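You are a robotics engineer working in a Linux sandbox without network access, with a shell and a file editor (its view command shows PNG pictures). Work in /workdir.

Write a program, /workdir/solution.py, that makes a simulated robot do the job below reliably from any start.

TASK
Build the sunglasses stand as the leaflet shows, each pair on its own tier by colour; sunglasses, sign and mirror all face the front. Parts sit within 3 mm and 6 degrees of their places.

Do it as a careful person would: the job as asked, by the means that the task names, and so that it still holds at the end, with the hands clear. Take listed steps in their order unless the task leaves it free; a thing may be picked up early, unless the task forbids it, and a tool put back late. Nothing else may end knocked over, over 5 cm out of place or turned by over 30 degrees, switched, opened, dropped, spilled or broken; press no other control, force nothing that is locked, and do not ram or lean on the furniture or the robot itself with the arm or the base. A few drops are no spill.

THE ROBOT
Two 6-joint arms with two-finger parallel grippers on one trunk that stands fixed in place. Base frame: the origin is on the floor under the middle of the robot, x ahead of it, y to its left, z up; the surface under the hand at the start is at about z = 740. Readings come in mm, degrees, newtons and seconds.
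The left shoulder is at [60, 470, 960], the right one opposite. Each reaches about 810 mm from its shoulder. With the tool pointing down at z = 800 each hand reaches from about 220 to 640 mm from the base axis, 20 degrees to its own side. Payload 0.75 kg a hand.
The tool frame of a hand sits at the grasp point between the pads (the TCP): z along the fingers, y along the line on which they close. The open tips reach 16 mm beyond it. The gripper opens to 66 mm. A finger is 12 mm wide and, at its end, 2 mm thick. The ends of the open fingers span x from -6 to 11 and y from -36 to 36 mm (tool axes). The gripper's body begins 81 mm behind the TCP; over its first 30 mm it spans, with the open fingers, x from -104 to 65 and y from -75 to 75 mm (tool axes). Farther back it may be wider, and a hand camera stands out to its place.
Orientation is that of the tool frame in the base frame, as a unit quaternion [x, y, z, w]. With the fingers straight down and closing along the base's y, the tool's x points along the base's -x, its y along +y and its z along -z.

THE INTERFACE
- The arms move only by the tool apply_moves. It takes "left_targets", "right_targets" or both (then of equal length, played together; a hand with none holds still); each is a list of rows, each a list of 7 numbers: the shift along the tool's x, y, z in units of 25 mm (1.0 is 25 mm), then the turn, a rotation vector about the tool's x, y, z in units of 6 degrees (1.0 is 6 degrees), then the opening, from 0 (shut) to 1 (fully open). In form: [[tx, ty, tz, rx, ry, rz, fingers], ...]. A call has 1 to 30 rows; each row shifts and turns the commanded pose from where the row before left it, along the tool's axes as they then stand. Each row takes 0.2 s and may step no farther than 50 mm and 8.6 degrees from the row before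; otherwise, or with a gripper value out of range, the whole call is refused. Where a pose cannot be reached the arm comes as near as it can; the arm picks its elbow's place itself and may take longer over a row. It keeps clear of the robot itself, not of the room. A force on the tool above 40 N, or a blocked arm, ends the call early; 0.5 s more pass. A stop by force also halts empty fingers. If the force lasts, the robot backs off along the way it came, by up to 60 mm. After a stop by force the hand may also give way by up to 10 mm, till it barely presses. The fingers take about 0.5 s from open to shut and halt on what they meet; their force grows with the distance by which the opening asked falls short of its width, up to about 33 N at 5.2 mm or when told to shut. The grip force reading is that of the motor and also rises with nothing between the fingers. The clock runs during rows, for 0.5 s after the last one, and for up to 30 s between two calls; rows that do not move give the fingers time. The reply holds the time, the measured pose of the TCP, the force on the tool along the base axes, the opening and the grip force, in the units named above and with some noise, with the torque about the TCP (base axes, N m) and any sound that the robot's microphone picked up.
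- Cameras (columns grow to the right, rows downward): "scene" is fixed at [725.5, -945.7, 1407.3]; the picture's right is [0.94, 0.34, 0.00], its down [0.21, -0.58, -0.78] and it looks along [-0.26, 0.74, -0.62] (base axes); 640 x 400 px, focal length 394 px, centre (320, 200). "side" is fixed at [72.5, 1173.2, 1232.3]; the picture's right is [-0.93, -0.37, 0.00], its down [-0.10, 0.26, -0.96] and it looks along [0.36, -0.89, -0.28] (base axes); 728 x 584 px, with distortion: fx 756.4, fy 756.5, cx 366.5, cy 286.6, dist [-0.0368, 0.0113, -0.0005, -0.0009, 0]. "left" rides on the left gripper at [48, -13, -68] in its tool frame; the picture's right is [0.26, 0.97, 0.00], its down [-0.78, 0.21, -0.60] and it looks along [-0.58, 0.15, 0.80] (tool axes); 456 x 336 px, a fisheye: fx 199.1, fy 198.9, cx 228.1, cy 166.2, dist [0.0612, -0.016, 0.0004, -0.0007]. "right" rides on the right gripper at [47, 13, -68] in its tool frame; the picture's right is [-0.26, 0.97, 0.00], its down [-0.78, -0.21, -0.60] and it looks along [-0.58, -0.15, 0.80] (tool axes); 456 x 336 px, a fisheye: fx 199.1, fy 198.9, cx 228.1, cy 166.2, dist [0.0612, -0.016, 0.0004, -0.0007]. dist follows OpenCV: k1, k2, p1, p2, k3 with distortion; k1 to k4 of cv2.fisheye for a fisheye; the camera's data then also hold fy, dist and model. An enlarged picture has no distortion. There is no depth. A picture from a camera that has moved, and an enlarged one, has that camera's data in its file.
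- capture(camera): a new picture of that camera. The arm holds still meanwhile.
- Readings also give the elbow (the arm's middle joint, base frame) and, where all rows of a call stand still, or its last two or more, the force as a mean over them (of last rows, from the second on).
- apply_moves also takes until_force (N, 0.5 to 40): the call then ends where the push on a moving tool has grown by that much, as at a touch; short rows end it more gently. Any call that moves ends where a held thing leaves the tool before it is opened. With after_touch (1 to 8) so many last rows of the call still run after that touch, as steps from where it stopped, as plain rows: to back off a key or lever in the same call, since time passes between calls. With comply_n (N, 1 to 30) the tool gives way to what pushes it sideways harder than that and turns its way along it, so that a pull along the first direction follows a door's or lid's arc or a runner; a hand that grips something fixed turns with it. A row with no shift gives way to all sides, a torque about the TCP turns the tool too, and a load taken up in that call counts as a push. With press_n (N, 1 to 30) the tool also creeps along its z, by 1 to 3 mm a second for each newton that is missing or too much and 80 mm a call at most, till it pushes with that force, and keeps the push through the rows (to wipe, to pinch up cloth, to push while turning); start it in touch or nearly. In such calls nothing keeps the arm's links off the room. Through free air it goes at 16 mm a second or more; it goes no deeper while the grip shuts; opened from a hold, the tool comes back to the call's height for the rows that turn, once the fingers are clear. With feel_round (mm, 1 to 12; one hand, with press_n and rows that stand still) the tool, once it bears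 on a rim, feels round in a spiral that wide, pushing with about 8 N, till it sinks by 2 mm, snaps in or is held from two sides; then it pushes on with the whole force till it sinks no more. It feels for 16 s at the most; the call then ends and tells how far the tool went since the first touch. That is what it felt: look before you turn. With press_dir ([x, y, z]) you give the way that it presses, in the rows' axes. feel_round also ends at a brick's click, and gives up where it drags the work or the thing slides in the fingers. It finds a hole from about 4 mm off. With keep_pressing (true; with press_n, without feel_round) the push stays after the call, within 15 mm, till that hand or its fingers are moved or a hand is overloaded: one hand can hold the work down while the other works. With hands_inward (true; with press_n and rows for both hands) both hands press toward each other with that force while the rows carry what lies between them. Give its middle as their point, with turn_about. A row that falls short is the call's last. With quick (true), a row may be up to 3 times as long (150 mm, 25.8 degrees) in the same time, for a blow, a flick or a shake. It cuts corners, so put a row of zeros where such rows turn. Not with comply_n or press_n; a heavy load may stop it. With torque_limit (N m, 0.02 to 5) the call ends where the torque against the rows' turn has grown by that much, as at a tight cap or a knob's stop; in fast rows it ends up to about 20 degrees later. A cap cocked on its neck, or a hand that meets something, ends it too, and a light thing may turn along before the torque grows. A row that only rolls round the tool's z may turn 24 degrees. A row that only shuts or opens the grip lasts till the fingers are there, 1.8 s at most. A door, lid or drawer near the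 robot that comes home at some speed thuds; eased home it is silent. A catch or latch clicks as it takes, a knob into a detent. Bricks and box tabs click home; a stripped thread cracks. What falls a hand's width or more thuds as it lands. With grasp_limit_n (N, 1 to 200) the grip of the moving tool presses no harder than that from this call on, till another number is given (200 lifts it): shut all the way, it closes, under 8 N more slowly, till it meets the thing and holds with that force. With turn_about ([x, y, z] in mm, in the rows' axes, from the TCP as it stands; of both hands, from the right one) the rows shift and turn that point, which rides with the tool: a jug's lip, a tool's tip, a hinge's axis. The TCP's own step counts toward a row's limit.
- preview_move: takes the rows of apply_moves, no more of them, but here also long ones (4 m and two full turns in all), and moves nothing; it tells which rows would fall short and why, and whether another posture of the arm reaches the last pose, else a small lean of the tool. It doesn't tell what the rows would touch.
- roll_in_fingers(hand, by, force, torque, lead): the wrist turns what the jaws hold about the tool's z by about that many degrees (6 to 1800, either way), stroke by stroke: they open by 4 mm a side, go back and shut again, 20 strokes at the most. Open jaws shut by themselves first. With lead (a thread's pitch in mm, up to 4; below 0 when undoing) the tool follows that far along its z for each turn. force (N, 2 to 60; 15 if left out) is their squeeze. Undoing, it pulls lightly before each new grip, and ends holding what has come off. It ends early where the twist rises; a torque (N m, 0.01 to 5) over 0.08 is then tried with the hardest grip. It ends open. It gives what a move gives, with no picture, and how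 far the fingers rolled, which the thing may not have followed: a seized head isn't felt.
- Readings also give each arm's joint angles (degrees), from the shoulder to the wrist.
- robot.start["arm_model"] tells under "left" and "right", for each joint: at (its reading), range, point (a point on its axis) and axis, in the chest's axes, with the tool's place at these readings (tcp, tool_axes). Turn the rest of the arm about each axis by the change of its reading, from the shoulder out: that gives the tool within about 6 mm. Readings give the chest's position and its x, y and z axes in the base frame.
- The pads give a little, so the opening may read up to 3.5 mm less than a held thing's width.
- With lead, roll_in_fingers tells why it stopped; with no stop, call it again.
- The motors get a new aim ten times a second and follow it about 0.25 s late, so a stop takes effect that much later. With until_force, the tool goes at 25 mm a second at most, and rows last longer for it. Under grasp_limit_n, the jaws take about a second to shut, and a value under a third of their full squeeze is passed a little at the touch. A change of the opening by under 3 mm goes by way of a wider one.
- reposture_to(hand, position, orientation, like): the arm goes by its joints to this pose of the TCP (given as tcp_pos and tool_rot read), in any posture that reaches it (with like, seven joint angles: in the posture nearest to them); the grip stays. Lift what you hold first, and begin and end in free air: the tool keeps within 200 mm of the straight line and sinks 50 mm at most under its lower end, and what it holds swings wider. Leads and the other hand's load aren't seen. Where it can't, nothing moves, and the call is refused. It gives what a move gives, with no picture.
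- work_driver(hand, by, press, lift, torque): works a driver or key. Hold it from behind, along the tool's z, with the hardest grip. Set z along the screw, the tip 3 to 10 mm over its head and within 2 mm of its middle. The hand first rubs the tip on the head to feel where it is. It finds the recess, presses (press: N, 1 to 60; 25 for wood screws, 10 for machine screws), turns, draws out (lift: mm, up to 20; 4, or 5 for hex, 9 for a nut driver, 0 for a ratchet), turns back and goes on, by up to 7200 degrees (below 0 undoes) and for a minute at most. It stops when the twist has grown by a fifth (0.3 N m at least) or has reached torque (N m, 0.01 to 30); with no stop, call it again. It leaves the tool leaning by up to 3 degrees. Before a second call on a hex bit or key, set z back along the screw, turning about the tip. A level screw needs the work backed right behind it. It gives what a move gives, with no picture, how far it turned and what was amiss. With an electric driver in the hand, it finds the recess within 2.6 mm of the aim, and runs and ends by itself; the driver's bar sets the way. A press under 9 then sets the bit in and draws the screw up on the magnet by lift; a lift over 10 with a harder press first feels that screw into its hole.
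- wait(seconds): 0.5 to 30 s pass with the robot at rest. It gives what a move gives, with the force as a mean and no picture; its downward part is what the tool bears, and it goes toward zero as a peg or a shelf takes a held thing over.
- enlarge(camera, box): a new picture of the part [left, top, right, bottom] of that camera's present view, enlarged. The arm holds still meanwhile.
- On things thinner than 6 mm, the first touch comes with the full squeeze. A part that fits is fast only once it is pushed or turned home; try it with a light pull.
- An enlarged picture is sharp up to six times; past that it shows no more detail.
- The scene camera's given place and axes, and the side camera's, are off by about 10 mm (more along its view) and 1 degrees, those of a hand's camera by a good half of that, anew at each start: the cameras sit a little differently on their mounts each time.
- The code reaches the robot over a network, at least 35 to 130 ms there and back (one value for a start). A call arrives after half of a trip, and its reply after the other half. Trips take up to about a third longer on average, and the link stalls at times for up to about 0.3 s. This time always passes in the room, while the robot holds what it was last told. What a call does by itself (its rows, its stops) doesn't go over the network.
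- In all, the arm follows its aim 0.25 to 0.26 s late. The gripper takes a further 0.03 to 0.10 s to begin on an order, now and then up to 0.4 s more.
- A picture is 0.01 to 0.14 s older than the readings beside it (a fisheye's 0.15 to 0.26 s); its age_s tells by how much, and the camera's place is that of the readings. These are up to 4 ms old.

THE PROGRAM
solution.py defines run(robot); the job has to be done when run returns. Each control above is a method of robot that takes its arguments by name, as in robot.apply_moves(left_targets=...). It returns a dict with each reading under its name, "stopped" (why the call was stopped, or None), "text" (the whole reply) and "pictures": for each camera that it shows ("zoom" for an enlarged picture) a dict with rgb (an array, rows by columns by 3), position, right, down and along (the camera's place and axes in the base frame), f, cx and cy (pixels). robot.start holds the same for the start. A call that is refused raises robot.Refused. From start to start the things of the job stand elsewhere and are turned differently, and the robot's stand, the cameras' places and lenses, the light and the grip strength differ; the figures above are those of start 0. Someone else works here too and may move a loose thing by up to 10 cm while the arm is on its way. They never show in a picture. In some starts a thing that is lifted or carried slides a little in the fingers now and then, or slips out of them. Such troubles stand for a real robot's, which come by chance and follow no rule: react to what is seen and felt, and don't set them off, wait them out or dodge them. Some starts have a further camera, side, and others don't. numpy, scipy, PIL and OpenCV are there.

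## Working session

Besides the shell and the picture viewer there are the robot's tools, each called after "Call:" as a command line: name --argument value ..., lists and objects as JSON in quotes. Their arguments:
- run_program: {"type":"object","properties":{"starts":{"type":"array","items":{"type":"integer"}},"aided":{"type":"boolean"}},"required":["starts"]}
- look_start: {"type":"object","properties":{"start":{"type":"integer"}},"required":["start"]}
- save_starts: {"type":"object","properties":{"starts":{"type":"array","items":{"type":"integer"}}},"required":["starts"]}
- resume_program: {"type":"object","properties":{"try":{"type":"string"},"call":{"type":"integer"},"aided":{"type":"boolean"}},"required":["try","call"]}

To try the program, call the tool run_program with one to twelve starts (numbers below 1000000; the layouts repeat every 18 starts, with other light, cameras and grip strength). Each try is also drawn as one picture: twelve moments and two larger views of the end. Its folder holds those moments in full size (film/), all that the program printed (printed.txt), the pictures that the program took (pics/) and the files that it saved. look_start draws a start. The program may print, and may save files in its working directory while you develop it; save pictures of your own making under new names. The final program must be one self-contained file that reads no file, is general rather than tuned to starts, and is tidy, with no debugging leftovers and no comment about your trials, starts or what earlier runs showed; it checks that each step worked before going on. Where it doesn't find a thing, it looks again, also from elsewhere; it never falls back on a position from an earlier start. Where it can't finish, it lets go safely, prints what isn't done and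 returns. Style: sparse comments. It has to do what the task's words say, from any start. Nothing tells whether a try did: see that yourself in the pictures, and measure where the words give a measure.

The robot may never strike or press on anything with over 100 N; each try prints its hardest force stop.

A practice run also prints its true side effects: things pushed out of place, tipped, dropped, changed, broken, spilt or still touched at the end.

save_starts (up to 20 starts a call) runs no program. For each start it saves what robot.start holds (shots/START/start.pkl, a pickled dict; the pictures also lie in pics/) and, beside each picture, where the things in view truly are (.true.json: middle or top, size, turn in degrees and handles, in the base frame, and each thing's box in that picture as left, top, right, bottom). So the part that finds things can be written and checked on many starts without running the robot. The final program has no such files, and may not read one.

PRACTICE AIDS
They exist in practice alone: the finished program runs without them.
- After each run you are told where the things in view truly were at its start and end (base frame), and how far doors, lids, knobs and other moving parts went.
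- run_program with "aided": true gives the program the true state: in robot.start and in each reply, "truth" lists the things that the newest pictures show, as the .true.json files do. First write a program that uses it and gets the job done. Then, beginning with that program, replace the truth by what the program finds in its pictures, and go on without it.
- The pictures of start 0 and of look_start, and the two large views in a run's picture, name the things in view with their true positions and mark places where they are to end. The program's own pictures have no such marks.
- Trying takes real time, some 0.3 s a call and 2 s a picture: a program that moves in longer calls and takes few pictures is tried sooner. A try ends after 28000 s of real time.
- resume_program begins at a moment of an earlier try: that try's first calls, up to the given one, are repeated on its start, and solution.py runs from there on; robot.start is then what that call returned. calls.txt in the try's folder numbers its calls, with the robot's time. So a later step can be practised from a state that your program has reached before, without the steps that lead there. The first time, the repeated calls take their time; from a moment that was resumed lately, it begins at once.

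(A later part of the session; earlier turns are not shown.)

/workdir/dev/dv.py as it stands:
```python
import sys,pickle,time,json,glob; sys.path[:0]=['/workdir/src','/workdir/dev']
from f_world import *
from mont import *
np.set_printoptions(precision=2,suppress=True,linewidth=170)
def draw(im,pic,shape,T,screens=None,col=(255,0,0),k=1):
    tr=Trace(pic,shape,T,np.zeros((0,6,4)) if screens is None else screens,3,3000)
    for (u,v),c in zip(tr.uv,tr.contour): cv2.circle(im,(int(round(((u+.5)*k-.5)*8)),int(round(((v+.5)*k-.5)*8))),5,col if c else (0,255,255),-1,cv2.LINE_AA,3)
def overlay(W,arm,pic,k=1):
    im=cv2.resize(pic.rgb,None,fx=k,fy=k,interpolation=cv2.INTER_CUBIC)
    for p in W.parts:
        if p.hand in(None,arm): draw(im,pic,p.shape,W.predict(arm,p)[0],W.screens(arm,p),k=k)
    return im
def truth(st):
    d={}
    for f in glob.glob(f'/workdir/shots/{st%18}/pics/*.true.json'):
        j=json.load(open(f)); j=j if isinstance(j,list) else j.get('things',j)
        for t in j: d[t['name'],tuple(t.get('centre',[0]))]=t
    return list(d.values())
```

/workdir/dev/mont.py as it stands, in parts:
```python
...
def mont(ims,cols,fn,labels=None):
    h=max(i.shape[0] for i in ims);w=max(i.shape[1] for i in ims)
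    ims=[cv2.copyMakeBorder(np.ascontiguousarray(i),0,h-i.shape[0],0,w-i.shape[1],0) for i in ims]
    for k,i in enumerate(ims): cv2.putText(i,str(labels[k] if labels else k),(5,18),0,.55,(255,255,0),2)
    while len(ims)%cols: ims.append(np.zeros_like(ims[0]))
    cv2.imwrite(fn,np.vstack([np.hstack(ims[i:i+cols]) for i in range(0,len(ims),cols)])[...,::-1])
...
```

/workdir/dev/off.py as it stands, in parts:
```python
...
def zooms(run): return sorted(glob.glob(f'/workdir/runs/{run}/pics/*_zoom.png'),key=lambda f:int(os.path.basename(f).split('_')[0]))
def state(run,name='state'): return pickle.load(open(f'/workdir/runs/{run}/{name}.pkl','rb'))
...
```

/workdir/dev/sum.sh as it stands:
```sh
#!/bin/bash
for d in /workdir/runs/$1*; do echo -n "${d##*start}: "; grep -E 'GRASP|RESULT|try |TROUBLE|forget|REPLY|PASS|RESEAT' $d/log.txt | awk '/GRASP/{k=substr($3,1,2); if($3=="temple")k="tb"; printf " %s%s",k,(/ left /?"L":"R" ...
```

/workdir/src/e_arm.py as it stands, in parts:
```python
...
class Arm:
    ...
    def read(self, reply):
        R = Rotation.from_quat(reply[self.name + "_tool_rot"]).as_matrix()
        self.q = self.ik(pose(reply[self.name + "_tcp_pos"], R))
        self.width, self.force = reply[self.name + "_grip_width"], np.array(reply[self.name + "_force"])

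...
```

Call:
run_program --starts '[147,151,152,153,155,157,159,160]'

```text
start 147: the program ran to its end; ended at 1309 s after 722 calls; force stops 0; side effects: none; picture: runs/030_start147/film.png
truly, at the start (base frame, mm): stand plinth middle [459.0, -16.0, 777.0], turned 180.0 degrees; tier beam middle [396.0, -148.0, 752.0], turned -82.0 degrees; grooved bar middle [627.0, -51.0, 747.0], turned 169.0 degrees; temple bar middle [500.0, -380.0, 748.0], turned -90.0 degrees; show sunglasses middle [379.0, 393.0, 762.0], turned -109.0 degrees; stand post middle [358.0, -73.0, 786.0], turned 174.0 degrees; tier beam middle [351.0, -257.0, 752.0], turned -102.0 degrees; grooved bar middle [611.0, -187.0, 747.0], turned -175.0 degrees; temple bar middle [557.0, -356.0, 748.0], turned -81.0 degrees; show sunglasses middle [286.0, 226.0, 761.0], turned -98.0 degrees; stand post middle [331.0, 33.0, 786.0], turned -171.0 degrees; tier beam middle [378.0, -433.0, 752.0], turned -46.0 degrees; grooved bar middle [679.0, -264.0, 747.0], turned 18.0 degrees; temple bar middle [712.0, -412.0, 748.0], turned -64.0 degrees; show sunglasses middle [444.0, 180.0, 763.0], turned -107.0 degrees; stand post middle [285.0, -65.0, 786.0], turned 30.0 degrees
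truly, at the end (base frame, mm): stand plinth middle [459.0, -16.0, 777.0], turned -180.0 degrees; tier beam middle [459.0, -42.0, 944.0], turned -179.0 degrees; grooved bar middle [460.0, 24.0, 795.0], turned -180.0 degrees; temple bar middle [460.0, -106.0, 796.0], turned 0.0 degrees; show sunglasses middle [460.0, 24.0, 820.0], turned -180.0 degrees; stand post middle [460.0, -41.0, 1002.0], turned -179.0 degrees; tier beam middle [459.0, -41.0, 788.0], turned 0.0 degrees; grooved bar middle [458.0, 23.0, 951.0], turned -179.0 degrees; temple bar middle [459.0, -107.0, 874.0], turned 1.0 degrees; show sunglasses middle [458.0, 21.0, 897.0], turned -179.0 degrees; stand post middle [459.0, -42.0, 924.0], turned -179.0 degrees; tier beam middle [459.0, -42.0, 866.0], turned -180.0 degrees; grooved bar middle [459.0, 23.0, 873.0], turned 1.0 degrees; temple bar middle [460.0, -107.0, 952.0], turned 1.0 degrees; show sunglasses middle [458.0, 23.0, 977.0], turned -179.0 degrees; stand post middle [459.0, -42.0, 846.0], turned -180.0 degrees
Setback: the teal sunglasses cannot be set right
Setback: the teal sunglasses cannot be set right
Setback: the teal sunglasses cannot be set right
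Setback: the teal sunglasses cannot be set right
Setback: the teal sunglasses cannot be set right
Setback: the teal sunglasses cannot be set right
Setback: the teal sunglasses cannot be set right
Setback: the teal sunglasses cannot be set right
Setback: the teal sunglasses cannot be set right
Not done: the teal sunglasses cannot be set right. Still to fit: nothing.

start 151: the program ran to its end; ended at 1647 s after 909 calls; force stops 0; side effects: none; picture: runs/030_start151/film.png
truly, at the start (base frame, mm): stand plinth middle [631.0, -99.0, 777.0], turned 0.0 degrees; tier beam middle [372.0, -220.0, 752.0], turned 117.0 degrees; grooved bar middle [505.0, -247.0, 747.0], turned -95.0 degrees; temple bar middle [474.0, -511.0, 748.0], turned -86.0 degrees; show sunglasses middle [316.0, 268.0, 762.0], turned -91.0 degrees; stand post middle [386.0, -18.0, 786.0], turned -110.0 degrees; tier beam middle [373.0, -322.0, 752.0], turned -91.0 degrees; grooved bar middle [680.0, -246.0, 747.0], turned 167.0 degrees; temple bar middle [545.0, -482.0, 748.0], turned -84.0 degrees; show sunglasses middle [290.0, 37.0, 761.0], turned -95.0 degrees; stand post middle [315.0, -115.0, 786.0], turned -159.0 degrees; tier beam middle [371.0, -382.0, 752.0], turned -100.0 degrees; grooved bar middle [732.0, -401.0, 747.0], turned 123.0 degrees; temple bar middle [593.0, -470.0, 748.0], turned -90.0 degrees; show sunglasses middle [441.0, 94.0, 763.0], turned -78.0 degrees; stand post middle [518.0, -110.0, 786.0], turned -57.0 degrees
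truly, at the end (base frame, mm): stand plinth middle [323.0, -33.0, 777.0], turned -1.0 degrees; tier beam middle [324.0, -7.0, 866.0], turned 0.0 degrees; grooved bar middle [322.0, -73.0, 795.0], turned 179.0 degrees; temple bar middle [324.0, 57.0, 796.0], turned 179.0 degrees; show sunglasses middle [323.0, -73.0, 820.0], turned 0.0 degrees; stand post middle [324.0, -7.0, 846.0], turned 180.0 degrees; tier beam middle [324.0, -8.0, 944.0], turned -180.0 degrees; grooved bar middle [324.0, -72.0, 873.0], turned 0.0 degrees; temple bar middle [323.0, 57.0, 952.0], turned -180.0 degrees; show sunglasses middle [325.0, -72.0, 897.0], turned 0.0 degrees; stand post middle [324.0, -8.0, 1002.0], turned 0.0 degrees; tier beam middle [323.0, -7.0, 788.0], turned -1.0 degrees; grooved bar middle [325.0, -72.0, 951.0], turned 0.0 degrees; temple bar middle [324.0, 58.0, 874.0], turned 0.0 degrees; show sunglasses middle [324.0, -71.0, 977.0], turned 0.0 degrees; stand post middle [324.0, -7.0, 924.0], turned -180.0 degrees
Setback: the yellow sunglasses do not show on the stand
Setback: the yellow sunglasses do not show on the stand
Setback: the yellow sunglasses do not show on the stand
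Setback: the yellow sunglasses do not show on the stand
Setback: the yellow sunglasses do not show on the stand
Setback: the yellow sunglasses do not show on the stand
Setback: the yellow sunglasses do not show on the stand
Setback: the yellow sunglasses do not show on the stand
Setback: the yellow sunglasses do not show on the stand
Not done: the yellow sunglasses do not show on the stand. Still to fit: nothing.

start 152: the program ran to its end; ended at 1497 s after 871 calls; force stops 0; side effects: none; picture: runs/030_start152/film.png
truly, at the start (base frame, mm): stand plinth middle [494.0, -95.0, 777.0], turned -176.0 degrees; tier beam middle [362.0, -255.0, 752.0], turned -90.0 degrees; grooved bar middle [319.0, -543.0, 747.0], turned 175.0 degrees; temple bar middle [453.0, -523.0, 748.0], turned 86.0 degrees; show sunglasses middle [334.0, 280.0, 762.0], turned -87.0 degrees; stand post middle [525.0, 82.0, 786.0], turned 18.0 degrees; tier beam middle [343.0, -309.0, 752.0], turned 92.0 degrees; grooved bar middle [339.0, -169.0, 747.0], turned -8.0 degrees; temple bar middle [551.0, -475.0, 748.0], turned -120.0 degrees; show sunglasses middle [290.0, 56.0, 761.0], turned -80.0 degrees; stand post middle [356.0, 51.0, 786.0], turned -37.0 degrees; tier beam middle [367.0, -373.0, 752.0], turned -84.0 degrees; grooved bar middle [648.0, -117.0, 747.0], turned 142.0 degrees; temple bar middle [719.0, -310.0, 748.0], turned 79.0 degrees; show sunglasses middle [482.0, 100.0, 763.0], turned -86.0 degrees; stand post middle [315.0, -448.0, 786.0], turned -160.0 degrees
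truly, at the end (base frame, mm): stand plinth middle [329.0, -112.0, 777.0], turned -178.0 degrees; tier beam middle [331.0, -137.0, 944.0], turned -177.0 degrees; grooved bar middle [328.0, -73.0, 873.0], turned -177.0 degrees; temple bar middle [332.0, -183.0, 874.0], turned -177.0 degrees; show sunglasses middle [327.0, -73.0, 820.0], turned -177.0 degrees; stand post middle [331.0, -137.0, 1002.0], turned 3.0 degrees; tier beam middle [331.0, -138.0, 866.0], turned 3.0 degrees; grooved bar middle [327.0, -73.0, 795.0], turned -177.0 degrees; temple bar middle [333.0, -202.0, 796.0], turned 3.0 degrees; show sunglasses middle [329.0, -76.0, 897.0], turned -177.0 degrees; stand post middle [331.0, -137.0, 924.0], turned -177.0 degrees; tier beam middle [330.0, -137.0, 788.0], turned 3.0 degrees; grooved bar middle [328.0, -73.0, 951.0], turned -177.0 degrees; temple bar middle [335.0, -202.0, 952.0], turned -178.0 degrees; show sunglasses middle [327.0, -72.0, 977.0], turned -177.0 degrees; stand post middle [331.0, -138.0, 846.0], turned -178.0 degrees
Setback: the beam is not where it was
Setback: the teal sunglasses cannot be set right
Setback: the teal sunglasses cannot be set right
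Setback: the teal sunglasses cannot be set right
Setback: the teal sunglasses cannot be set right
Setback: the teal sunglasses cannot be set right
Setback: the teal sunglasses cannot be set right
Setback: the teal sunglasses cannot be set right
Setback: the teal sunglasses cannot be set right
Setback: the teal sunglasses cannot be set right
Not done: the teal sunglasses cannot be set right. Still to fit: nothing.

start 153: the program ran to its end; ended at 1637 s after 834 calls; force stops 0; side effects: none; picture: runs/030_start153/film.png
truly, at the start (base frame, mm): stand plinth middle [577.0, 121.0, 777.0], turned -5.0 degrees; tier beam middle [353.0, -58.0, 752.0], turned -92.0 degrees; grooved bar middle [432.0, 80.0, 747.0], turned 1.0 degrees; temple bar middle [433.0, -279.0, 748.0], turned 123.0 degrees; show sunglasses middle [298.0, 454.0, 762.0], turned -87.0 degrees; stand post middle [404.0, 168.0, 786.0], turned -15.0 degrees; tier beam middle [366.0, -119.0, 752.0], turned -93.0 degrees; grooved bar middle [535.0, -68.0, 747.0], turned -57.0 degrees; temple bar middle [538.0, -395.0, 748.0], turned -2.0 degrees; show sunglasses middle [289.0, 288.0, 761.0], turned -101.0 degrees; stand post middle [607.0, 331.0, 786.0], turned 134.0 degrees; tier beam middle [362.0, -171.0, 752.0], turned -90.0 degrees; grooved bar middle [619.0, -71.0, 747.0], turned 90.0 degrees; temple bar middle [698.0, -133.0, 748.0], turned -114.0 degrees; show sunglasses middle [444.0, 289.0, 763.0], turned -89.0 degrees; stand post middle [318.0, 22.0, 786.0], turned -161.0 degrees
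truly, at the end (base frame, mm): stand plinth middle [577.0, 121.0, 777.0], turned -5.0 degrees; tier beam middle [579.0, 147.0, 788.0], turned -6.0 degrees; grooved bar middle [572.0, 83.0, 795.0], turned -7.0 degrees; temple bar middle [586.0, 211.0, 874.0], turned 175.0 degrees; show sunglasses middle [573.0, 85.0, 820.0], turned -8.0 degrees; stand post middle [580.0, 147.0, 846.0], turned 175.0 degrees; tier beam middle [580.0, 147.0, 866.0], turned -5.0 degrees; grooved bar middle [574.0, 82.0, 873.0], turned -6.0 degrees; temple bar middle [587.0, 212.0, 796.0], turned -6.0 degrees; show sunglasses middle [574.0, 83.0, 897.0], turned -6.0 degrees; stand post middle [579.0, 147.0, 924.0], turned 174.0 degrees; tier beam middle [579.0, 146.0, 944.0], turned -6.0 degrees; grooved bar middle [573.0, 81.0, 951.0], turned 174.0 degrees; temple bar middle [585.0, 211.0, 952.0], turned -6.0 degrees; show sunglasses middle [573.0, 82.0, 977.0], turned -7.0 degrees; stand post middle [579.0, 147.0, 1002.0], turned -5.0 degrees
Setback: the left arm was stopped
Setback: the right arm was stopped
Setback: the yellow sunglasses cannot be set right
Setback: the yellow sunglasses cannot be set right
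Setback: the yellow sunglasses cannot be set right
Setback: the yellow sunglasses cannot be set right
Setback: the yellow sunglasses cannot be set right
Setback: the yellow sunglasses cannot be set right
Setback: the yellow sunglasses cannot be set right
Setback: the yellow sunglasses cannot be set right
Setback: the yellow sunglasses cannot be set right
Not done: the yellow sunglasses cannot be set right. Still to fit: nothing.

start 155: the program ran to its end; ended at 1576 s after 929 calls; force stops 0; side effects: none; picture: runs/030_start155/film.png
truly, at the start (base frame, mm): stand plinth middle [499.0, 5.0, 777.0], turned -5.0 degrees; tier beam middle [347.0, -132.0, 752.0], turned 95.0 degrees; grooved bar middle [507.0, -197.0, 747.0], turned -83.0 degrees; temple bar middle [666.0, -130.0, 748.0], turned 54.0 degrees; show sunglasses middle [358.0, 385.0, 762.0], turned -103.0 degrees; stand post middle [352.0, 82.0, 786.0], turned 33.0 degrees; tier beam middle [371.0, -212.0, 752.0], turned -90.0 degrees; grooved bar middle [740.0, -292.0, 747.0], turned -159.0 degrees; temple bar middle [533.0, -406.0, 748.0], turned -98.0 degrees; show sunglasses middle [344.0, 205.0, 761.0], turned -109.0 degrees; stand post middle [382.0, 14.0, 786.0], turned -33.0 degrees; tier beam middle [357.0, -265.0, 752.0], turned -92.0 degrees; grooved bar middle [329.0, -371.0, 747.0], turned 29.0 degrees; temple bar middle [750.0, -377.0, 748.0], turned -3.0 degrees; show sunglasses middle [499.0, 196.0, 763.0], turned -90.0 degrees; stand post middle [284.0, 45.0, 786.0], turned -11.0 degrees
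truly, at the end (base frame, mm): stand plinth middle [341.0, -11.0, 777.0], turned -7.0 degrees; tier beam middle [345.0, 15.0, 788.0], turned 173.0 degrees; grooved bar middle [337.0, -50.0, 795.0], turned 173.0 degrees; temple bar middle [354.0, 79.0, 952.0], turned 173.0 degrees; show sunglasses middle [338.0, -49.0, 820.0], turned -7.0 degrees; stand post middle [345.0, 15.0, 1002.0], turned 173.0 degrees; tier beam middle [344.0, 15.0, 866.0], turned 173.0 degrees; grooved bar middle [337.0, -50.0, 951.0], turned 172.0 degrees; temple bar middle [353.0, 79.0, 796.0], turned 173.0 degrees; show sunglasses middle [337.0, -48.0, 897.0], turned -7.0 degrees; stand post middle [344.0, 15.0, 846.0], turned -7.0 degrees; tier beam middle [345.0, 15.0, 944.0], turned -7.0 degrees; grooved bar middle [336.0, -49.0, 873.0], turned -7.0 degrees; temple bar middle [353.0, 79.0, 874.0], turned -7.0 degrees; show sunglasses middle [338.0, -50.0, 977.0], turned -7.0 degrees; stand post middle [345.0, 15.0, 924.0], turned -7.0 degrees
Setback: the right arm was stopped on its way
Setback: the yellow sunglasses do not show on the stand
Setback: the yellow sunglasses do not show on the stand
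Setback: the yellow sunglasses do not show on the stand
Setback: the yellow sunglasses do not show on the stand
Setback: the yellow sunglasses do not show on the stand
Setback: the yellow sunglasses do not show on the stand
Setback: the yellow sunglasses do not show on the stand
Setback: the yellow sunglasses do not show on the stand
Setback: the yellow sunglasses do not show on the stand
Not done: the yellow sunglasses do not show on the stand. Still to fit: nothing.

start 157: the program ran to its end; ended at 1050 s after 662 calls; force stops 0; side effects: none; picture: runs/030_start157/film.png
truly, at the start (base frame, mm): stand plinth middle [494.0, -28.0, 777.0], turned -2.0 degrees; tier beam middle [362.0, -163.0, 752.0], turned -86.0 degrees; grooved bar middle [688.0, -167.0, 747.0], turned -4.0 degrees; temple bar middle [469.0, -372.0, 748.0], turned -81.0 degrees; show sunglasses middle [359.0, 380.0, 762.0], turned -94.0 degrees; stand post middle [348.0, 187.0, 786.0], turned -98.0 degrees; tier beam middle [358.0, -234.0, 752.0], turned -86.0 degrees; grooved bar middle [412.0, -381.0, 747.0], turned -86.0 degrees; temple bar middle [543.0, -406.0, 748.0], turned -89.0 degrees; show sunglasses middle [281.0, 193.0, 761.0], turned -102.0 degrees; stand post middle [637.0, -60.0, 786.0], turned 47.0 degrees; tier beam middle [324.0, -364.0, 752.0], turned 151.0 degrees; grooved bar middle [518.0, -210.0, 747.0], turned -97.0 degrees; temple bar middle [710.0, -345.0, 748.0], turned 177.0 degrees; show sunglasses middle [460.0, 150.0, 763.0], turned -81.0 degrees; stand post middle [337.0, 1.0, 786.0], turned 174.0 degrees
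truly, at the end (base frame, mm): stand plinth middle [348.0, -4.0, 777.0], turned -4.0 degrees; tier beam middle [362.0, -163.0, 752.0], turned -86.0 degrees; grooved bar middle [688.0, -167.0, 747.0], turned -4.0 degrees; temple bar middle [353.0, 87.0, 874.0], turned 177.0 degrees; show sunglasses middle [346.0, -43.0, 820.0], turned -4.0 degrees; stand post middle [349.0, 22.0, 846.0], turned -3.0 degrees; tier beam middle [350.0, 23.0, 866.0], turned -3.0 degrees; grooved bar middle [346.0, -42.0, 795.0], turned 176.0 degrees; temple bar middle [354.0, 88.0, 796.0], turned 177.0 degrees; show sunglasses middle [281.0, 193.0, 761.0], turned -102.0 degrees; stand post middle [637.0, -60.0, 786.0], turned 47.0 degrees; tier beam middle [349.0, 22.0, 788.0], turned -3.0 degrees; grooved bar middle [347.0, -26.0, 877.0], turned 176.0 degrees; temple bar middle [710.0, -345.0, 748.0], turned 177.0 degrees; show sunglasses middle [460.0, 150.0, 763.0], turned -81.0 degrees; stand post middle [591.0, -245.0, 786.0], turned 161.0 degrees
Setback: the fingers missed the grooved bar
Setback: the fingers missed the grooved bar
Setback: the grooved bar is not where it was
Not done: not found: grooved bar. Still to fit: grooved bar, teal sunglasses, post, beam, temple bar, grooved bar, pink sunglasses, post, cap, mirror.

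start 159: the program ran to its end; ended at 1050 s after 666 calls; force stops 0; side effects: none; picture: runs/030_start159/film.png
truly, at the start (base frame, mm): stand plinth middle [611.0, -65.0, 777.0], turned -93.0 degrees; tier beam middle [372.0, -266.0, 752.0], turned -93.0 degrees; grooved bar middle [425.0, -529.0, 747.0], turned 103.0 degrees; temple bar middle [607.0, -469.0, 748.0], turned -81.0 degrees; show sunglasses middle [302.0, 249.0, 762.0], turned -66.0 degrees; stand post middle [423.0, 63.0, 786.0], turned 99.0 degrees; tier beam middle [359.0, -171.0, 752.0], turned 65.0 degrees; grooved bar middle [707.0, -465.0, 747.0], turned -126.0 degrees; temple bar middle [677.0, -318.0, 748.0], turned 1.0 degrees; show sunglasses middle [332.0, 66.0, 761.0], turned -75.0 degrees; stand post middle [478.0, -54.0, 786.0], turned -124.0 degrees; tier beam middle [398.0, -317.0, 752.0], turned -90.0 degrees; grooved bar middle [690.0, -220.0, 747.0], turned 32.0 degrees; temple bar middle [522.0, -339.0, 748.0], turned -88.0 degrees; show sunglasses middle [488.0, 62.0, 763.0], turned -84.0 degrees; stand post middle [543.0, 94.0, 786.0], turned -166.0 degrees
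truly, at the end (base frame, mm): stand plinth middle [345.0, -54.0, 777.0], turned -83.0 degrees; tier beam middle [371.0, -52.0, 944.0], turned 96.0 degrees; grooved bar middle [306.0, -59.0, 795.0], turned -83.0 degrees; temple bar middle [435.0, -44.0, 796.0], turned 96.0 degrees; show sunglasses middle [307.0, -58.0, 820.0], turned -84.0 degrees; stand post middle [370.0, -52.0, 924.0], turned 97.0 degrees; tier beam middle [370.0, -52.0, 788.0], turned 96.0 degrees; grooved bar middle [306.0, -58.0, 951.0], turned -83.0 degrees; temple bar middle [435.0, -45.0, 952.0], turned 96.0 degrees; show sunglasses middle [306.0, -59.0, 897.0], turned -83.0 degrees; stand post middle [370.0, -52.0, 846.0], turned 97.0 degrees; tier beam middle [370.0, -52.0, 866.0], turned -84.0 degrees; grooved bar middle [305.0, -58.0, 873.0], turned 97.0 degrees; temple bar middle [435.0, -45.0, 874.0], turned -84.0 degrees; show sunglasses middle [307.0, -59.0, 977.0], turned -83.0 degrees; stand post middle [370.0, -51.0, 1002.0], turned -83.0 degrees
Setback: the post does not show in the hand
Setback: the post does not show in the hand

start 160: the program ran to its end; ended at 1035 s after 662 calls; force stops 0; side effects: none; picture: runs/030_start160/film.png
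truly, at the start (base frame, mm): stand plinth middle [522.0, -60.0, 777.0], turned 6.0 degrees; tier beam middle [403.0, -201.0, 752.0], turned -79.0 degrees; grooved bar middle [536.0, -265.0, 747.0], turned -92.0 degrees; temple bar middle [503.0, -469.0, 748.0], turned -96.0 degrees; show sunglasses middle [350.0, 336.0, 762.0], turned -89.0 degrees; stand post middle [471.0, 125.0, 786.0], turned 88.0 degrees; tier beam middle [416.0, -272.0, 752.0], turned -90.0 degrees; grooved bar middle [659.0, -118.0, 747.0], turned 45.0 degrees; temple bar middle [591.0, -487.0, 748.0], turned 78.0 degrees; show sunglasses middle [344.0, 86.0, 761.0], turned -66.0 degrees; stand post middle [592.0, -247.0, 786.0], turned -75.0 degrees; tier beam middle [416.0, -348.0, 752.0], turned -90.0 degrees; grooved bar middle [696.0, -281.0, 747.0], turned 134.0 degrees; temple bar middle [750.0, -461.0, 748.0], turned -135.0 degrees; show sunglasses middle [535.0, 155.0, 763.0], turned -106.0 degrees; stand post middle [389.0, -57.0, 786.0], turned -131.0 degrees
truly, at the end (base frame, mm): stand plinth middle [328.0, 13.0, 777.0], turned 4.0 degrees; tier beam middle [327.0, 39.0, 788.0], turned 4.0 degrees; grooved bar middle [331.0, -26.0, 795.0], turned 4.0 degrees; temple bar middle [322.0, 103.0, 796.0], turned -175.0 degrees; show sunglasses middle [332.0, -25.0, 820.0], turned 4.0 degrees; stand post middle [327.0, 39.0, 846.0], turned -176.0 degrees; tier beam middle [326.0, 39.0, 866.0], turned -175.0 degrees; grooved bar middle [332.0, -26.0, 873.0], turned 5.0 degrees; temple bar middle [321.0, 104.0, 874.0], turned 5.0 degrees; show sunglasses middle [331.0, -26.0, 897.0], turned 6.0 degrees; stand post middle [327.0, 39.0, 1002.0], turned 4.0 degrees; tier beam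 middle [327.0, 39.0, 944.0], turned -176.0 degrees; grooved bar middle [331.0, -26.0, 951.0], turned -176.0 degrees; temple bar middle [322.0, 104.0, 952.0], turned -176.0 degrees; show sunglasses middle [331.0, -25.0, 977.0], turned 4.0 degrees; stand post middle [327.0, 39.0, 924.0], turned -176.0 degrees
```

```bash
cd /workdir; dev/sum.sh 030; grep -n -E 'CHECKPOINT.*(temple|grooved)' runs/030_start152/log.txt runs/030_start157/log.txt
```

```text
147:  grR siL+r beR+r tbR+r grR-+r yeL+r poR+r beR+r tbR+r grR-+r teL+r poR+r beR+r tbR tbR-+r grR grR+r piL piL+r poR+r caR+r miL PASS+r T T T T T T T T T
151:  siL poR piL teR poR poR plR siL PASS+r beR-+r tbR-+r grR-+r yeL+r poR+r beR+r tbR+r grR----+r teR+r poR---+r beR+r tbR+r grR grR-+r piL+r poR+r caR+r miL PASS----+r T T T T T T T T T
152:  grR plR grR siL+r beR--+r tbR+r grR+r yeL+r poR-+r beR F F T beR+r tbR------+r grR-+r teR+rr+rr poR+r beR+r tbR tbR+r grR+r piL piR+r poL+r caR+r miL PASS+r T RESEAT piR T T T T T T T T
153:  siL+r beL+r tbR tbL+r grL+r yeL+r poL+r beL+r tbR tbL-+r grL+r teL+r poL+r beL S T F beL+r tbR tbL+r grR grL+r piL+rr+r poL+r caR S T F caR caL-+r miL+r T T T T T T T T T
155:  beR poL teL poL plR poL plR siL PASS PASS PASS+r beR+r tbR-+r grR+r yeL+r poL+r beR-+r tbR-------+r grR-+r teL+r poL-+r beR S T F beR+r tbR PASS+r grR+r piL+r poL+r caR-+r miL+r T T T T T T T T T
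157:  poR plR siL+r beR+r tbR-+r grR+r yeL+rr+r poL---+r beR+rr+rr-+rr+rr+rr-+r tbR-+r grR-+rr T grR T grR F F T F F
159:  teL piL poL plR siL+r beR-+r tbR+r grR+r yeL+r poL+r beR-+r tbR+r grR+r teL+r poL-+r beR+r tbR+r grR+r piL+r poL T T F poL+r caR+r miL+r
160:  poR teL plR siL+r beR+r tbR--+r grR+r yeL+rr+r poL+r beR+r tbR PASS+r grR-+r teL+r poR+r beR+r tbR PASS+r grR grR+r piL+r poR+r caR+r miL+r RESEAT piR
runs/030_start152/log.txt:201: 283 CHECKPOINT 194 temple bar
runs/030_start152/log.txt:224: 309 CHECKPOINT 218 grooved bar
runs/030_start152/log.txt:341: 451 CHECKPOINT 333 temple bar
runs/030_start152/log.txt:434: 539 CHECKPOINT 415 grooved bar
runs/030_start152/log.txt:553: 677 CHECKPOINT 537 temple bar
runs/030_start152/log.txt:589: 723 CHECKPOINT 579 grooved bar
runs/030_start157/log.txt:128: 202 CHECKPOINT 132 temple bar
runs/030_start157/log.txt:159: 236 CHECKPOINT 164 grooved bar
runs/030_start157/log.txt:386: 488 CHECKPOINT 394 temple bar
runs/030_start157/log.txt:416: 520 CHECKPOINT 424 grooved bar
runs/030_start157/log.txt:460: 570 CHECKPOINT 469 grooved bar
runs/030_start157/log.txt:467: 581 CHECKPOINT 478 grooved bar
```

```bash
cd /workdir; sed -n 341,434p runs/030_start152/log.txt | grep -v -e '  found' -e '  tried' | cut -c1-170
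```

```text
 451 CHECKPOINT 333 temple bar
 452 GRASP temple bar right 40 [ 456.4 -524.8  740.1] tilt 0.0 skew 0 at [0.  0.  7.5]
 455 L98 r tbar[0.80 0.59 0.98 n260 s0.7]
 456 L99 r tbar[0.75 0.61 0.96 n245 s1.8]
 457   at grip [ 1.3  0.8 -0.4]
 458   width 22.7 24
 460 L100 r tbar[0.67 0.56 0.92 n219 s0.4]
 460   held [ 1.5  0.  -0.7 -0.2 -0.1  0.1]
 463 L101 r tbar[0.64 0.60 0.92 n215 s0.6] beam[0.52 0.33 0.99 n388 s1.1] tbar[0.69 0.52 0.94 n57 s0.2] post[0.59 0.54 0.87 n141 s1.0] yellow[0.70 0.61 0.97 n193 s1.1] be
 464   carry   [-0.4 -0.8 -0.  -0.1 -0.1 -0.1] [-3.5 -3.8 -1.9]
 465   carry   [-0.3 -1.2  0.3 -0.4  0.3 -0.2] [0.6 0.2 1.9]
 466 L102 r tbar[0.67 0.64 0.95 n206 s1.4] beam[0.57 0.46 0.99 n302 s0.9] post[0.60 0.57 0.87 n139 s0.8] !tbar[0.00 0.00 0.00 n0 s0.0] yellow[0.69 0.53 0.86 n174 s1.5] be
 467 CHECKPOINT 347 enter
 468   carry   [-0.5  0.8  0.2 -0.  -0.  -0.2] [-3.3 -3.5 -0.3]
 468   carry   [-0.6 -0.7 -0.6 -0.1 -0.3  0.3] [0.4 0.3 1.8]
 469   carry   [-0.7 -0.4  0.6 -0.  -0.1  0.4] [ 2.7  2.1 -1.2]
 470   carry T [-2.   0.8  1.7 -0.   0.2  0.1] [ 0.7 -1.   6.3]
 471   carry T [-2.9  2.2  3.8 -0.1  0.3 -0.3] [-1.5 -3.3 10.5]
 472   carry T [-3.2  2.8  2.6 -0.2  0.3 -0.5] [-0.5 -3.1 11.3]
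 474   carry T [-2.8  3.8  0.6  0.3  0.2 -0.5] [-1.4 -5.9 10.2]
 475   over [(np.float64(0.51), 124, array([0.2, 0.3, 0.5])), (np.float64(0.63), 126, array([-1.9, -4.9,  8. ]))]
 475   home 8.0
 475   try 0 False [0. 0.] [-0.8 -0.4]
 478   carry   [-0.2 -0.3 -0.1  0.  -0.2 -0.2] [ 0.8 -0.1  2.4]
 479 L103 r tbar[0.67 0.55 0.94 n208 s0.5] !beam[0.39 0.15 0.93 n288 s1.3] post[0.38 0.24 0.78 n125 s1.7] !tbar[0.00 0.00 0.00 n0 s0.0] yellow[0.73 0.62 0.85 n173 s0.6] b
 479 CHECKPOINT 358 enter
 480   carry   [-0.  -0.6 -0.3  0.1 -0.1 -0.1] [ 4.6  4.  -0.2]
 481   carry   [ 0.1 -0.5 -0.7  0.1  0.   0.2] [0.3 0.7 1.8]
 482   carry T [-0.3 -0.2  1.6 -0.1  0.2 -0.1] [0.5 0.1 3.1]
 483   carry T [-1.1  0.5  1.8  0.   0.2 -0.1] [-0.5 -0.4  5. ]
 484   over [(np.float64(0.46), 136, array([1.6, 0.3, 1.6])), (np.float64(0.58), 120, array([-0.2,  0.8,  9.1]))]
 484   home 9.1
 484   try 1 False [0.8 0.6] [0.7 0. ]
 487   carry   [-1.4  0.9  1.4 -0.2  0.1  0. ] [0.4 0.2 2.2]
 488 L104 r tbar[0.67 0.59 0.95 n204 s0.3] beam[0.57 0.45 0.99 n304 s1.3] post[0.59 0.58 0.78 n133 s1.2] !tbar[0.00 0.00 0.00 n0 s0.0] yellow[0.71 0.59 0.87 n178 s0.4] be
 488 CHECKPOINT 366 enter
 489   carry   [-0.4  0.1 -0.  -0.1  0.2  0.3] [ 0.  -0.3  1.3]
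 490   carry   [ 0.3  0.6 -1.1  0.2 -0.3 -0.2] [-2.  -1.5  1.2]
 491   carry T [-0.9 -0.3  0.3  0.2 -0.2 -0.2] [0.5 0.8 1.7]
 492   carry T [-0.6  0.5  0.9  0.2  0.1 -0. ] [ 0.5 -0.5  3.8]
 493   wider temple bar [-0.2  0.   0.3 -0.6  0.2 -0.1] 0.66 118
 493   over [(np.float64(0.6), 136, array([-0.5,  0.4,  0.6])), (np.float64(0.7), 106, array([-2.4,  3.2,  7. ]))]
 493   home 7.0
 493   try 2 False [0.3 1. ] [0.6 1.6]
 495   carry   [-0.4 -0.6  1.1 -0.  -0.1 -0.1] [1.2 1.  2.5]
 496 L105 r tbar[0.68 0.61 0.94 n202 s0.5] beam[0.61 0.46 0.99 n274 s0.7] post[0.61 0.58 0.87 n121 s0.9] !tbar[0.00 0.00 0.00 n0 s0.0] yellow[0.72 0.59 0.86 n167 s0.4] be
 497 CHECKPOINT 374 enter
 497   carry   [-0.2 -0.7  0.9 -0.1  0.4 -0. ] [ 0.7 -0.1  2.6]
 498   carry   [ 0.1 -0.6  0.4 -0.2 -0.  -0. ] [0.6 0.1 1.7]
 499   carry T [-1.   0.4  1.5 -0.1  0.2  0. ] [0.9 0.5 5.1]
 500   carry T [-1.8  0.7  3.5 -0.2  0.4 -0.1] [ 0.2 -1.3  8.6]
 502   carry T [-1.7  2.5  1.4  0.1  0.1 -0.3] [-1.9 -3.6  8.8]
 503   over [(np.float64(0.54), 122, array([ 0.8, -0.1,  1.9])), (np.float64(0.64), 138, array([-0.6, -5.4,  8. ]))]
 503   home 8.0
 503   try 3 False [ 0.2 -0.5] [ 0.2 -1.2]
 506 L106 r tbar[0.65 0.63 0.91 n212 s2.3] beam[0.49 0.34 0.99 n410 s0.9] tbar[0.72 0.53 0.95 n64 s0.5] post[0.59 0.54 0.87 n140 s1.1] yellow[0.71 0.62 0.97 n193 s1.1] be
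 508   carry   [ 1.1  1.2 -0.8  0.   0.1  0.3] [-3.3 -3.3 -1. ]
 508   carry   [ 0.3 -1.1  0.6  0.   0.1  0.2] [0.2 0.2 2.5]
 510 L107 r tbar[0.67 0.65 0.95 n202 s0.6] beam[0.59 0.48 0.99 n290 s0.9] post[0.59 0.57 0.84 n131 s0.6] !tbar[0.00 0.00 0.00 n0 s0.0] yellow[0.73 0.63 0.86 n165 s0.6] be
 510 CHECKPOINT 386 enter
 511   carry   [-1.1  0.2  0.5  0.3 -0.1  0.1] [0.  0.  2.1]
 512   carry   [-1.   0.4  1.2  0.2 -0.1 -0.1] [0.5 0.2 2.7]
 512   carry   [-0.9 -0.1  0.7 -0.1  0.2 -0. ] [ 4.5  5.2 -1.7]
 513   carry   [ 1.1  0.5 -0.8  0.1 -0.3  0.1] [-0.6 -2.2  1.2]
 514   carry T [-0.  -0.2  0.2  0.1 -0.2  0.1] [ 0.1 -0.6  1.6]
 516   carry T [-1.9  1.8  1.   0.1  0.1 -0. ] [ 0.8 -1.5  9. ]
 517   over [(np.float64(0.64), 127, array([-0.7,  0.1, -0. ])), (np.float64(0.73), 107, array([-2.8,  3.5,  7. ]))]
 517   home 7.0
 517   try 4 False [-0.9  0.9] [0.2 1.3]
 519   carry   [ 0.1 -0.7  0.1  0.   0.1  0.1] [0.9 0.7 1.7]
 521 L108 r tbar[0.69 0.67 0.93 n208 s0.3] beam[0.59 0.49 0.99 n286 s1.1] post[0.60 0.59 0.82 n141 s0.9] !tbar[0.00 0.00 0.00 n0 s0.0] yellow[0.72 0.59 0.92 n163 s0.5] be
 521 CHECKPOINT 396 enter
 522   carry   [-0.4 -0.3  0.6  0.   0.3  0.1] [ 0.3 -0.4  2.5]
 522   carry   [-0.8  0.7  0.2  0.   0.2  0.1] [0.2 0.8 1.8]
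 523   carry   [ 0.1  0.5 -0.4 -0.  -0.1 -0.1] [-3.2 -2.7 -0.5]
 524   carry T [-0.6 -0.3  0.2 -0.  -0.1 -0.1] [-0.1  0.6  2.7]
 525   carry T [-2.2  1.3  0.7 -0.   0.2 -0.1] [ 2.  -0.1  8. ]
 526   over [(np.float64(0.65), 125, array([-0.8,  0.1, -0.1])), (np.float64(0.71), 104, array([-2.9,  3.4,  7. ]))]
 526   home 7.0
 526   try 5 False [-1.4  0.4] [-1.3  0.9]
 528   carry   [-0.7 -0.7  1.1 -0.4 -0.1  0. ] [0.5 0.7 1.5]
 529 L109 r tbar[0.68 0.62 0.96 n206 s0.5] beam[0.59 0.48 0.99 n290 s0.6] post[0.61 0.59 0.82 n140 s1.1] !tbar[0.00 0.00 0.00 n0 s0.0] yellow[0.71 0.58 0.90 n171 s0.4] be
 529 CHECKPOINT 405 enter
 530   carry   [-0.5  0.1 -0.4 -0.   0.2 -0. ] [-0.4 -0.2  1.2]
 531   carry   [ 0.1 -0.2 -0.   0.1 -0.1 -0.1] [-0.9 -0.9  1.3]
 532   carry T [-0.9 -0.7  2.3 -0.2  0.2 -0.1] [ 0.1 -1.   6.2]
 533   carry T [-1.6  0.7  3.5 -0.2  0.4 -0.3] [-0.8 -1.9  9.4]
 534   carry T [-1.3  1.7  1.7  0.1  0.  -0.3] [-2.2 -5.5 10.2]
 535   over [(np.float64(0.47), 136, array([1.6, 0.3, 1.6])), (np.float64(0.49), 131, array([-0.2, -0.5,  9. ]))]
 535   home 0.0
 535   try 6 True [ 1.3 -0.6] [ 1.3 -0.9]
 538 L110 r tbar[0.45 0.29 0.97 n250 s2.6] beam[0.39 0.17 0.92 n220 s1.7] post[0.35 0.20 0.82 n141 s1.3] !tbar[0.00 0.00 0.00 n0 s0.0] yellow[0.67 0.51 0.91 n128 s0.6] be
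 538   RESULT temple bar True 0.45 0.68 [ 1.3 -0.6  2.9  0.7 -0.1 -1.3]
 539 CHECKPOINT 415 grooved bar
```

```bash
cd /workdir; sed -n 416,480p runs/030_start157/log.txt | grep -v -e '  found' -e '  tried' | cut -c1-170
```

```text
 520 CHECKPOINT 424 grooved bar
 521 GRASP grooved bar right 42 [ 520.1 -215.8  739.9] tilt 0.0 skew 0 at [0. 0. 9.]
 525 L103 r gbar[0.57 0.52 0.93 n406 s0.3]
 527 L104 r gbar[0.57 0.53 0.83 n419 s0.7]
 528   at grip [ 0.1 -0.8 -0.7]
 528   width 23.3 24
 530 L105 r gbar[0.57 0.52 0.80 n385 s0.4]
 530   held [ 0.3 -0.1 -1.6 -0.2 -0.1  0.2]
 537 L106 r gbar[0.54 0.50 0.95 n357 s0.2] beam[0.43 0.41 0.96 n180 s0.9] post[0.59 0.53 0.75 n68 s1.2] yellow[0.46 0.32 0.85 n245 s0.6] gbar[0.70 0.50 0.74 n118 s1.5] !b
 538   carry   [-1.8  1.4  0.3 -0.2  0.1  0. ] [ 5.1  6.8 -0.7]
 539   carry   [-1.7 -0.7  0.8 -0.2  0.1  0.2] [1.  1.3 1.9]
 540 L107 r gbar[0.53 0.47 0.95 n361 s0.2] beam[0.62 0.45 0.98 n168 s1.0] post[0.59 0.57 0.93 n133 s0.6] gbar[0.75 0.50 0.93 n38 s0.3] yellow[0.66 0.50 0.90 n60 s0.8] pli
 540 CHECKPOINT 440 enter
 541   carry   [ 0.4  0.1 -0.1 -0.  -0.3  0.2] [0.4 1.6 1. ]
 542   carry   [-0.5 -1.   0.4 -0.   0.1 -0.2] [0.  1.1 1.3]
 542   carry   [ 1.1 -0.4 -0.1 -0.2  0.1  0. ] [ 4.7  7.9 -1. ]
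 543   carry   [ 1.5 -0.1  0.8  0.1 -0.2 -0.1] [-4.1 -6.  -1. ]
 544   carry T [-2.1  1.2  1.5 -0.   0.   0. ] [-0.1  0.3  7.2]
 545   carry T [-3.4  1.4  4.9 -0.   0.  -0.1] [ 0.8 -2.4 10.8]
 547   carry T [-2.4  2.1  3.   0.3 -0.1 -0.4] [-2.4 -4.8  7.4]
 548   carry T [-2.3  2.7  1.2  0.4 -0.1 -0.2] [-1.1 -2.9  9.1]
 548   wider grooved bar [-0.1  0.2  0.2  0.7  0.   0. ] 0.49 304
 549   over [(np.float64(0.59), 112, array([ 0.9, -1.1,  2. ])), (np.float64(0.7), 112, array([-0.6, -1.9,  7.5]))]
 549   home 7.5
 549   try 0 False [0. 0.] [ 1.5 -0.1]
 551   carry   [-0.1 -1.1  0.5  0.3  0.3  0.1] [ 5.7  8.5 -0.4]
 552 L108 r gbar[0.51 0.44 0.95 n384 s1.6] beam[0.59 0.47 0.99 n188 s0.8] post[0.57 0.55 0.85 n135 s0.7] gbar[0.69 0.50 0.95 n66 s0.4] yellow[0.67 0.50 0.90 n56 s0.6] pli
 552 CHECKPOINT 452 enter
 553   carry   [-0.8  0.   0.6 -0.2 -0.3  0.3] [-4.  -6.6 -0.5]
 554   carry   [ 0.2 -1.4 -1.2  0.  -0.1  0.1] [-0.2 -0.2  1. ]
 555   carry T [ 0.4 -0.3  1.2 -0.1 -0.   0. ] [0.  0.3 3.6]
 556   carry T [-2.4  1.5  2.8  0.   0.2  0. ] [0.6 0.5 7.9]
 557   carry T [-2.5  1.5  2.  -0.1  0.2 -0.1] [-1.3 -1.2  8.6]
 559   carry T [-2.9 -0.9  2.2 -0.4  0.4 -0.3] [-0.5 -1.5  6.6]
 560   over [(np.float64(0.59), 92, array([-0. ,  0.5, -0.1])), (np.float64(0.59), 96, array([-2.6, -1.1,  8.3]))]
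 560   home -0.1
 560   try 1 True [-1.2  0. ] [-1.  -1.3]
 564 L109 r !gbar[0.33 0.24 0.97 n478 s3.9] beam[0.61 0.55 0.98 n169 s0.9] post[0.54 0.47 0.92 n129 s1.2] gbar[0.75 0.50 0.92 n48 s0.5] yellow[0.62 0.49 0.85 n166 s0.6] p
 564   RESULT grooved bar False 0.46 0.46 [-0.3 -0.3  0.1 -0.2  0.2 -0.5]
 566 L110 r !gbar[0.30 0.30 0.95 n474 s3.6] beam[0.59 0.46 0.99 n206 s0.8] post[0.59 0.56 0.92 n150 s1.1] gbar[0.78 0.50 0.93 n50 s0.6] yellow[0.59 0.39 0.86 n165 s0.7] !
 566   RESULT grooved bar False 0.46 0.46 [-0.2 -0.2  0.1 -0.1  0.1 -0.3]
 567   at grip [-0.8  0.4 -0.7]
 568   width 26.4 24
 569 TROUBLE the fingers missed the grooved bar
 570 CHECKPOINT 469 grooved bar
 571 GRASP grooved bar right 122 [348.3 -45.4 871.4] tilt -0.0 skew 0 at [0. 0. 9.]
 575 L111 r gbar[0.39 0.24 0.90 n406 s2.7] beam[0.59 0.52 0.98 n155 s1.3] post[0.57 0.43 0.51 n86 s0.9] !gbar[0.00 0.00 0.00 n0 s0.0] yellow[0.43 0.34 0.50 n54 s0.5] plin
 577 L112 r gbar[0.36 0.19 0.88 n419 s3.0] beam[0.51 0.50 0.98 n138 s0.7] post[0.58 0.45 0.59 n98 s0.8] yellow[0.73 0.53 0.69 n53 s0.6] !gbar[0.00 0.00 0.00 n0 s0.0] plin
 578   at grip [-1.2  0.3 -0.1]
 579   width 7.1 24
 580 TROUBLE the fingers missed the grooved bar
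 581 CHECKPOINT 478 grooved bar
 581 BLOCKERS plinth ['grooved bar']
 581 GRASP grooved bar right 121 [349.9 -41.9 878.6] tilt -8.0 skew 0 at [0. 0. 9.]
 583 L113 r !gbar[0.16 0.17 0.62 n406 s1.9] beam[0.45 0.41 0.87 n152 s1.7] post[0.57 0.47 0.89 n112 s1.3] !gbar[0.00 0.00 0.00 n0 s0.0] yellow[0.48 0.31 0.79 n109 s1.0] p
 583   forget grooved bar [349.8 -42.  878.8]
 584   forget grooved bar [349.8 -42.  878.8]
 584 TROUBLE the grooved bar is not where it was
 587 L114 r plinth[0.44 0.25 0.66 n152 s1.1] gbar[0.41 0.41 0.58 n231 s1.7] sign[0.77 0.51 0.97 n90 s1.0] !beam[0.28 0.14 0.53 n115 s0.8] yellow[0.61 0.47 0.64 n500 s1.6]
 591 L115 r plinth[0.50 0.36 0.87 n307 s1.4] gbar[0.46 0.47 0.73 n274 s0.9] sign[0.77 0.50 0.97 n105 s0.6] beam[0.55 0.53 0.98 n181 s1.0] yellow[0.52 0.39 0.70 n500 s0.9]
```

```bash
cd /workdir; cat dev/mont.py; cat > dev/ov.py <<'EOF'
from off import *
from mont import mont
def overs(run):
    """(zoom file, look before, log line, try line) for each height_over picture"""
    S=state(run); files=zooms(run); L={l['n']:l for l in S['looks']}; out=[]; last=None
    lines=open(f'/workdir/runs/{run}/log.txt').read().split('\n')
    for i,s in enumerate(lines):
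        w=s.split()
        if len(w)>1 and w[1][0]=='L' and w[1][1:].isdigit(): last=L[int(w[1][1:])]
        if len(w)>1 and w[1]=='over': out.append((files[last['shot']+1],last,s,lines[i+1]))
    return out
if __name__=='__main__':
    ims=[];lab=[]
    for run,a,b in (('030_start152',101,109),('030_start157',100,108),('030_start152',112,113)):
        for f,l,s,h in overs(run):
            if a<=l['n']<=b: ims.append(cv2.resize(cv2.imread(f)[...,::-1],(380,380))); lab.append('%d %s'%(l['n'],h.split()[-1]))
    mont(ims[:12],4,'/workdir/v/m.jpg',lab)
EOF
cd dev; python ov.py
```

```text
import cv2,numpy as np
def mont(ims,cols,fn,labels=None):
    h=max(i.shape[0] for i in ims);w=max(i.shape[1] for i in ims)
    ims=[cv2.copyMakeBorder(np.ascontiguousarray(i),0,h-i.shape[0],0,w-i.shape[1],0) for i in ims]
    for k,i in enumerate(ims): cv2.putText(i,str(labels[k] if labels else k),(5,18),0,.55,(255,255,0),2)
    while len(ims)%cols: ims.append(np.zeros_like(ims[0]))
    cv2.imwrite(fn,np.vstack([np.hstack(ims[i:i+cols]) for i in range(0,len(ims),cols)])[...,::-1])
import glob,json
def loadpics(run,kind='*'):
    out=[]
    for f in sorted(glob.glob(f'/workdir/runs/{run}/pics/*_{kind}.png')):
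        c=json.load(open(f[:-3]+'json')); c['rgb']=cv2.imread(f)[...,::-1].copy(); c['file']=f; out.append(c)
    return out
```

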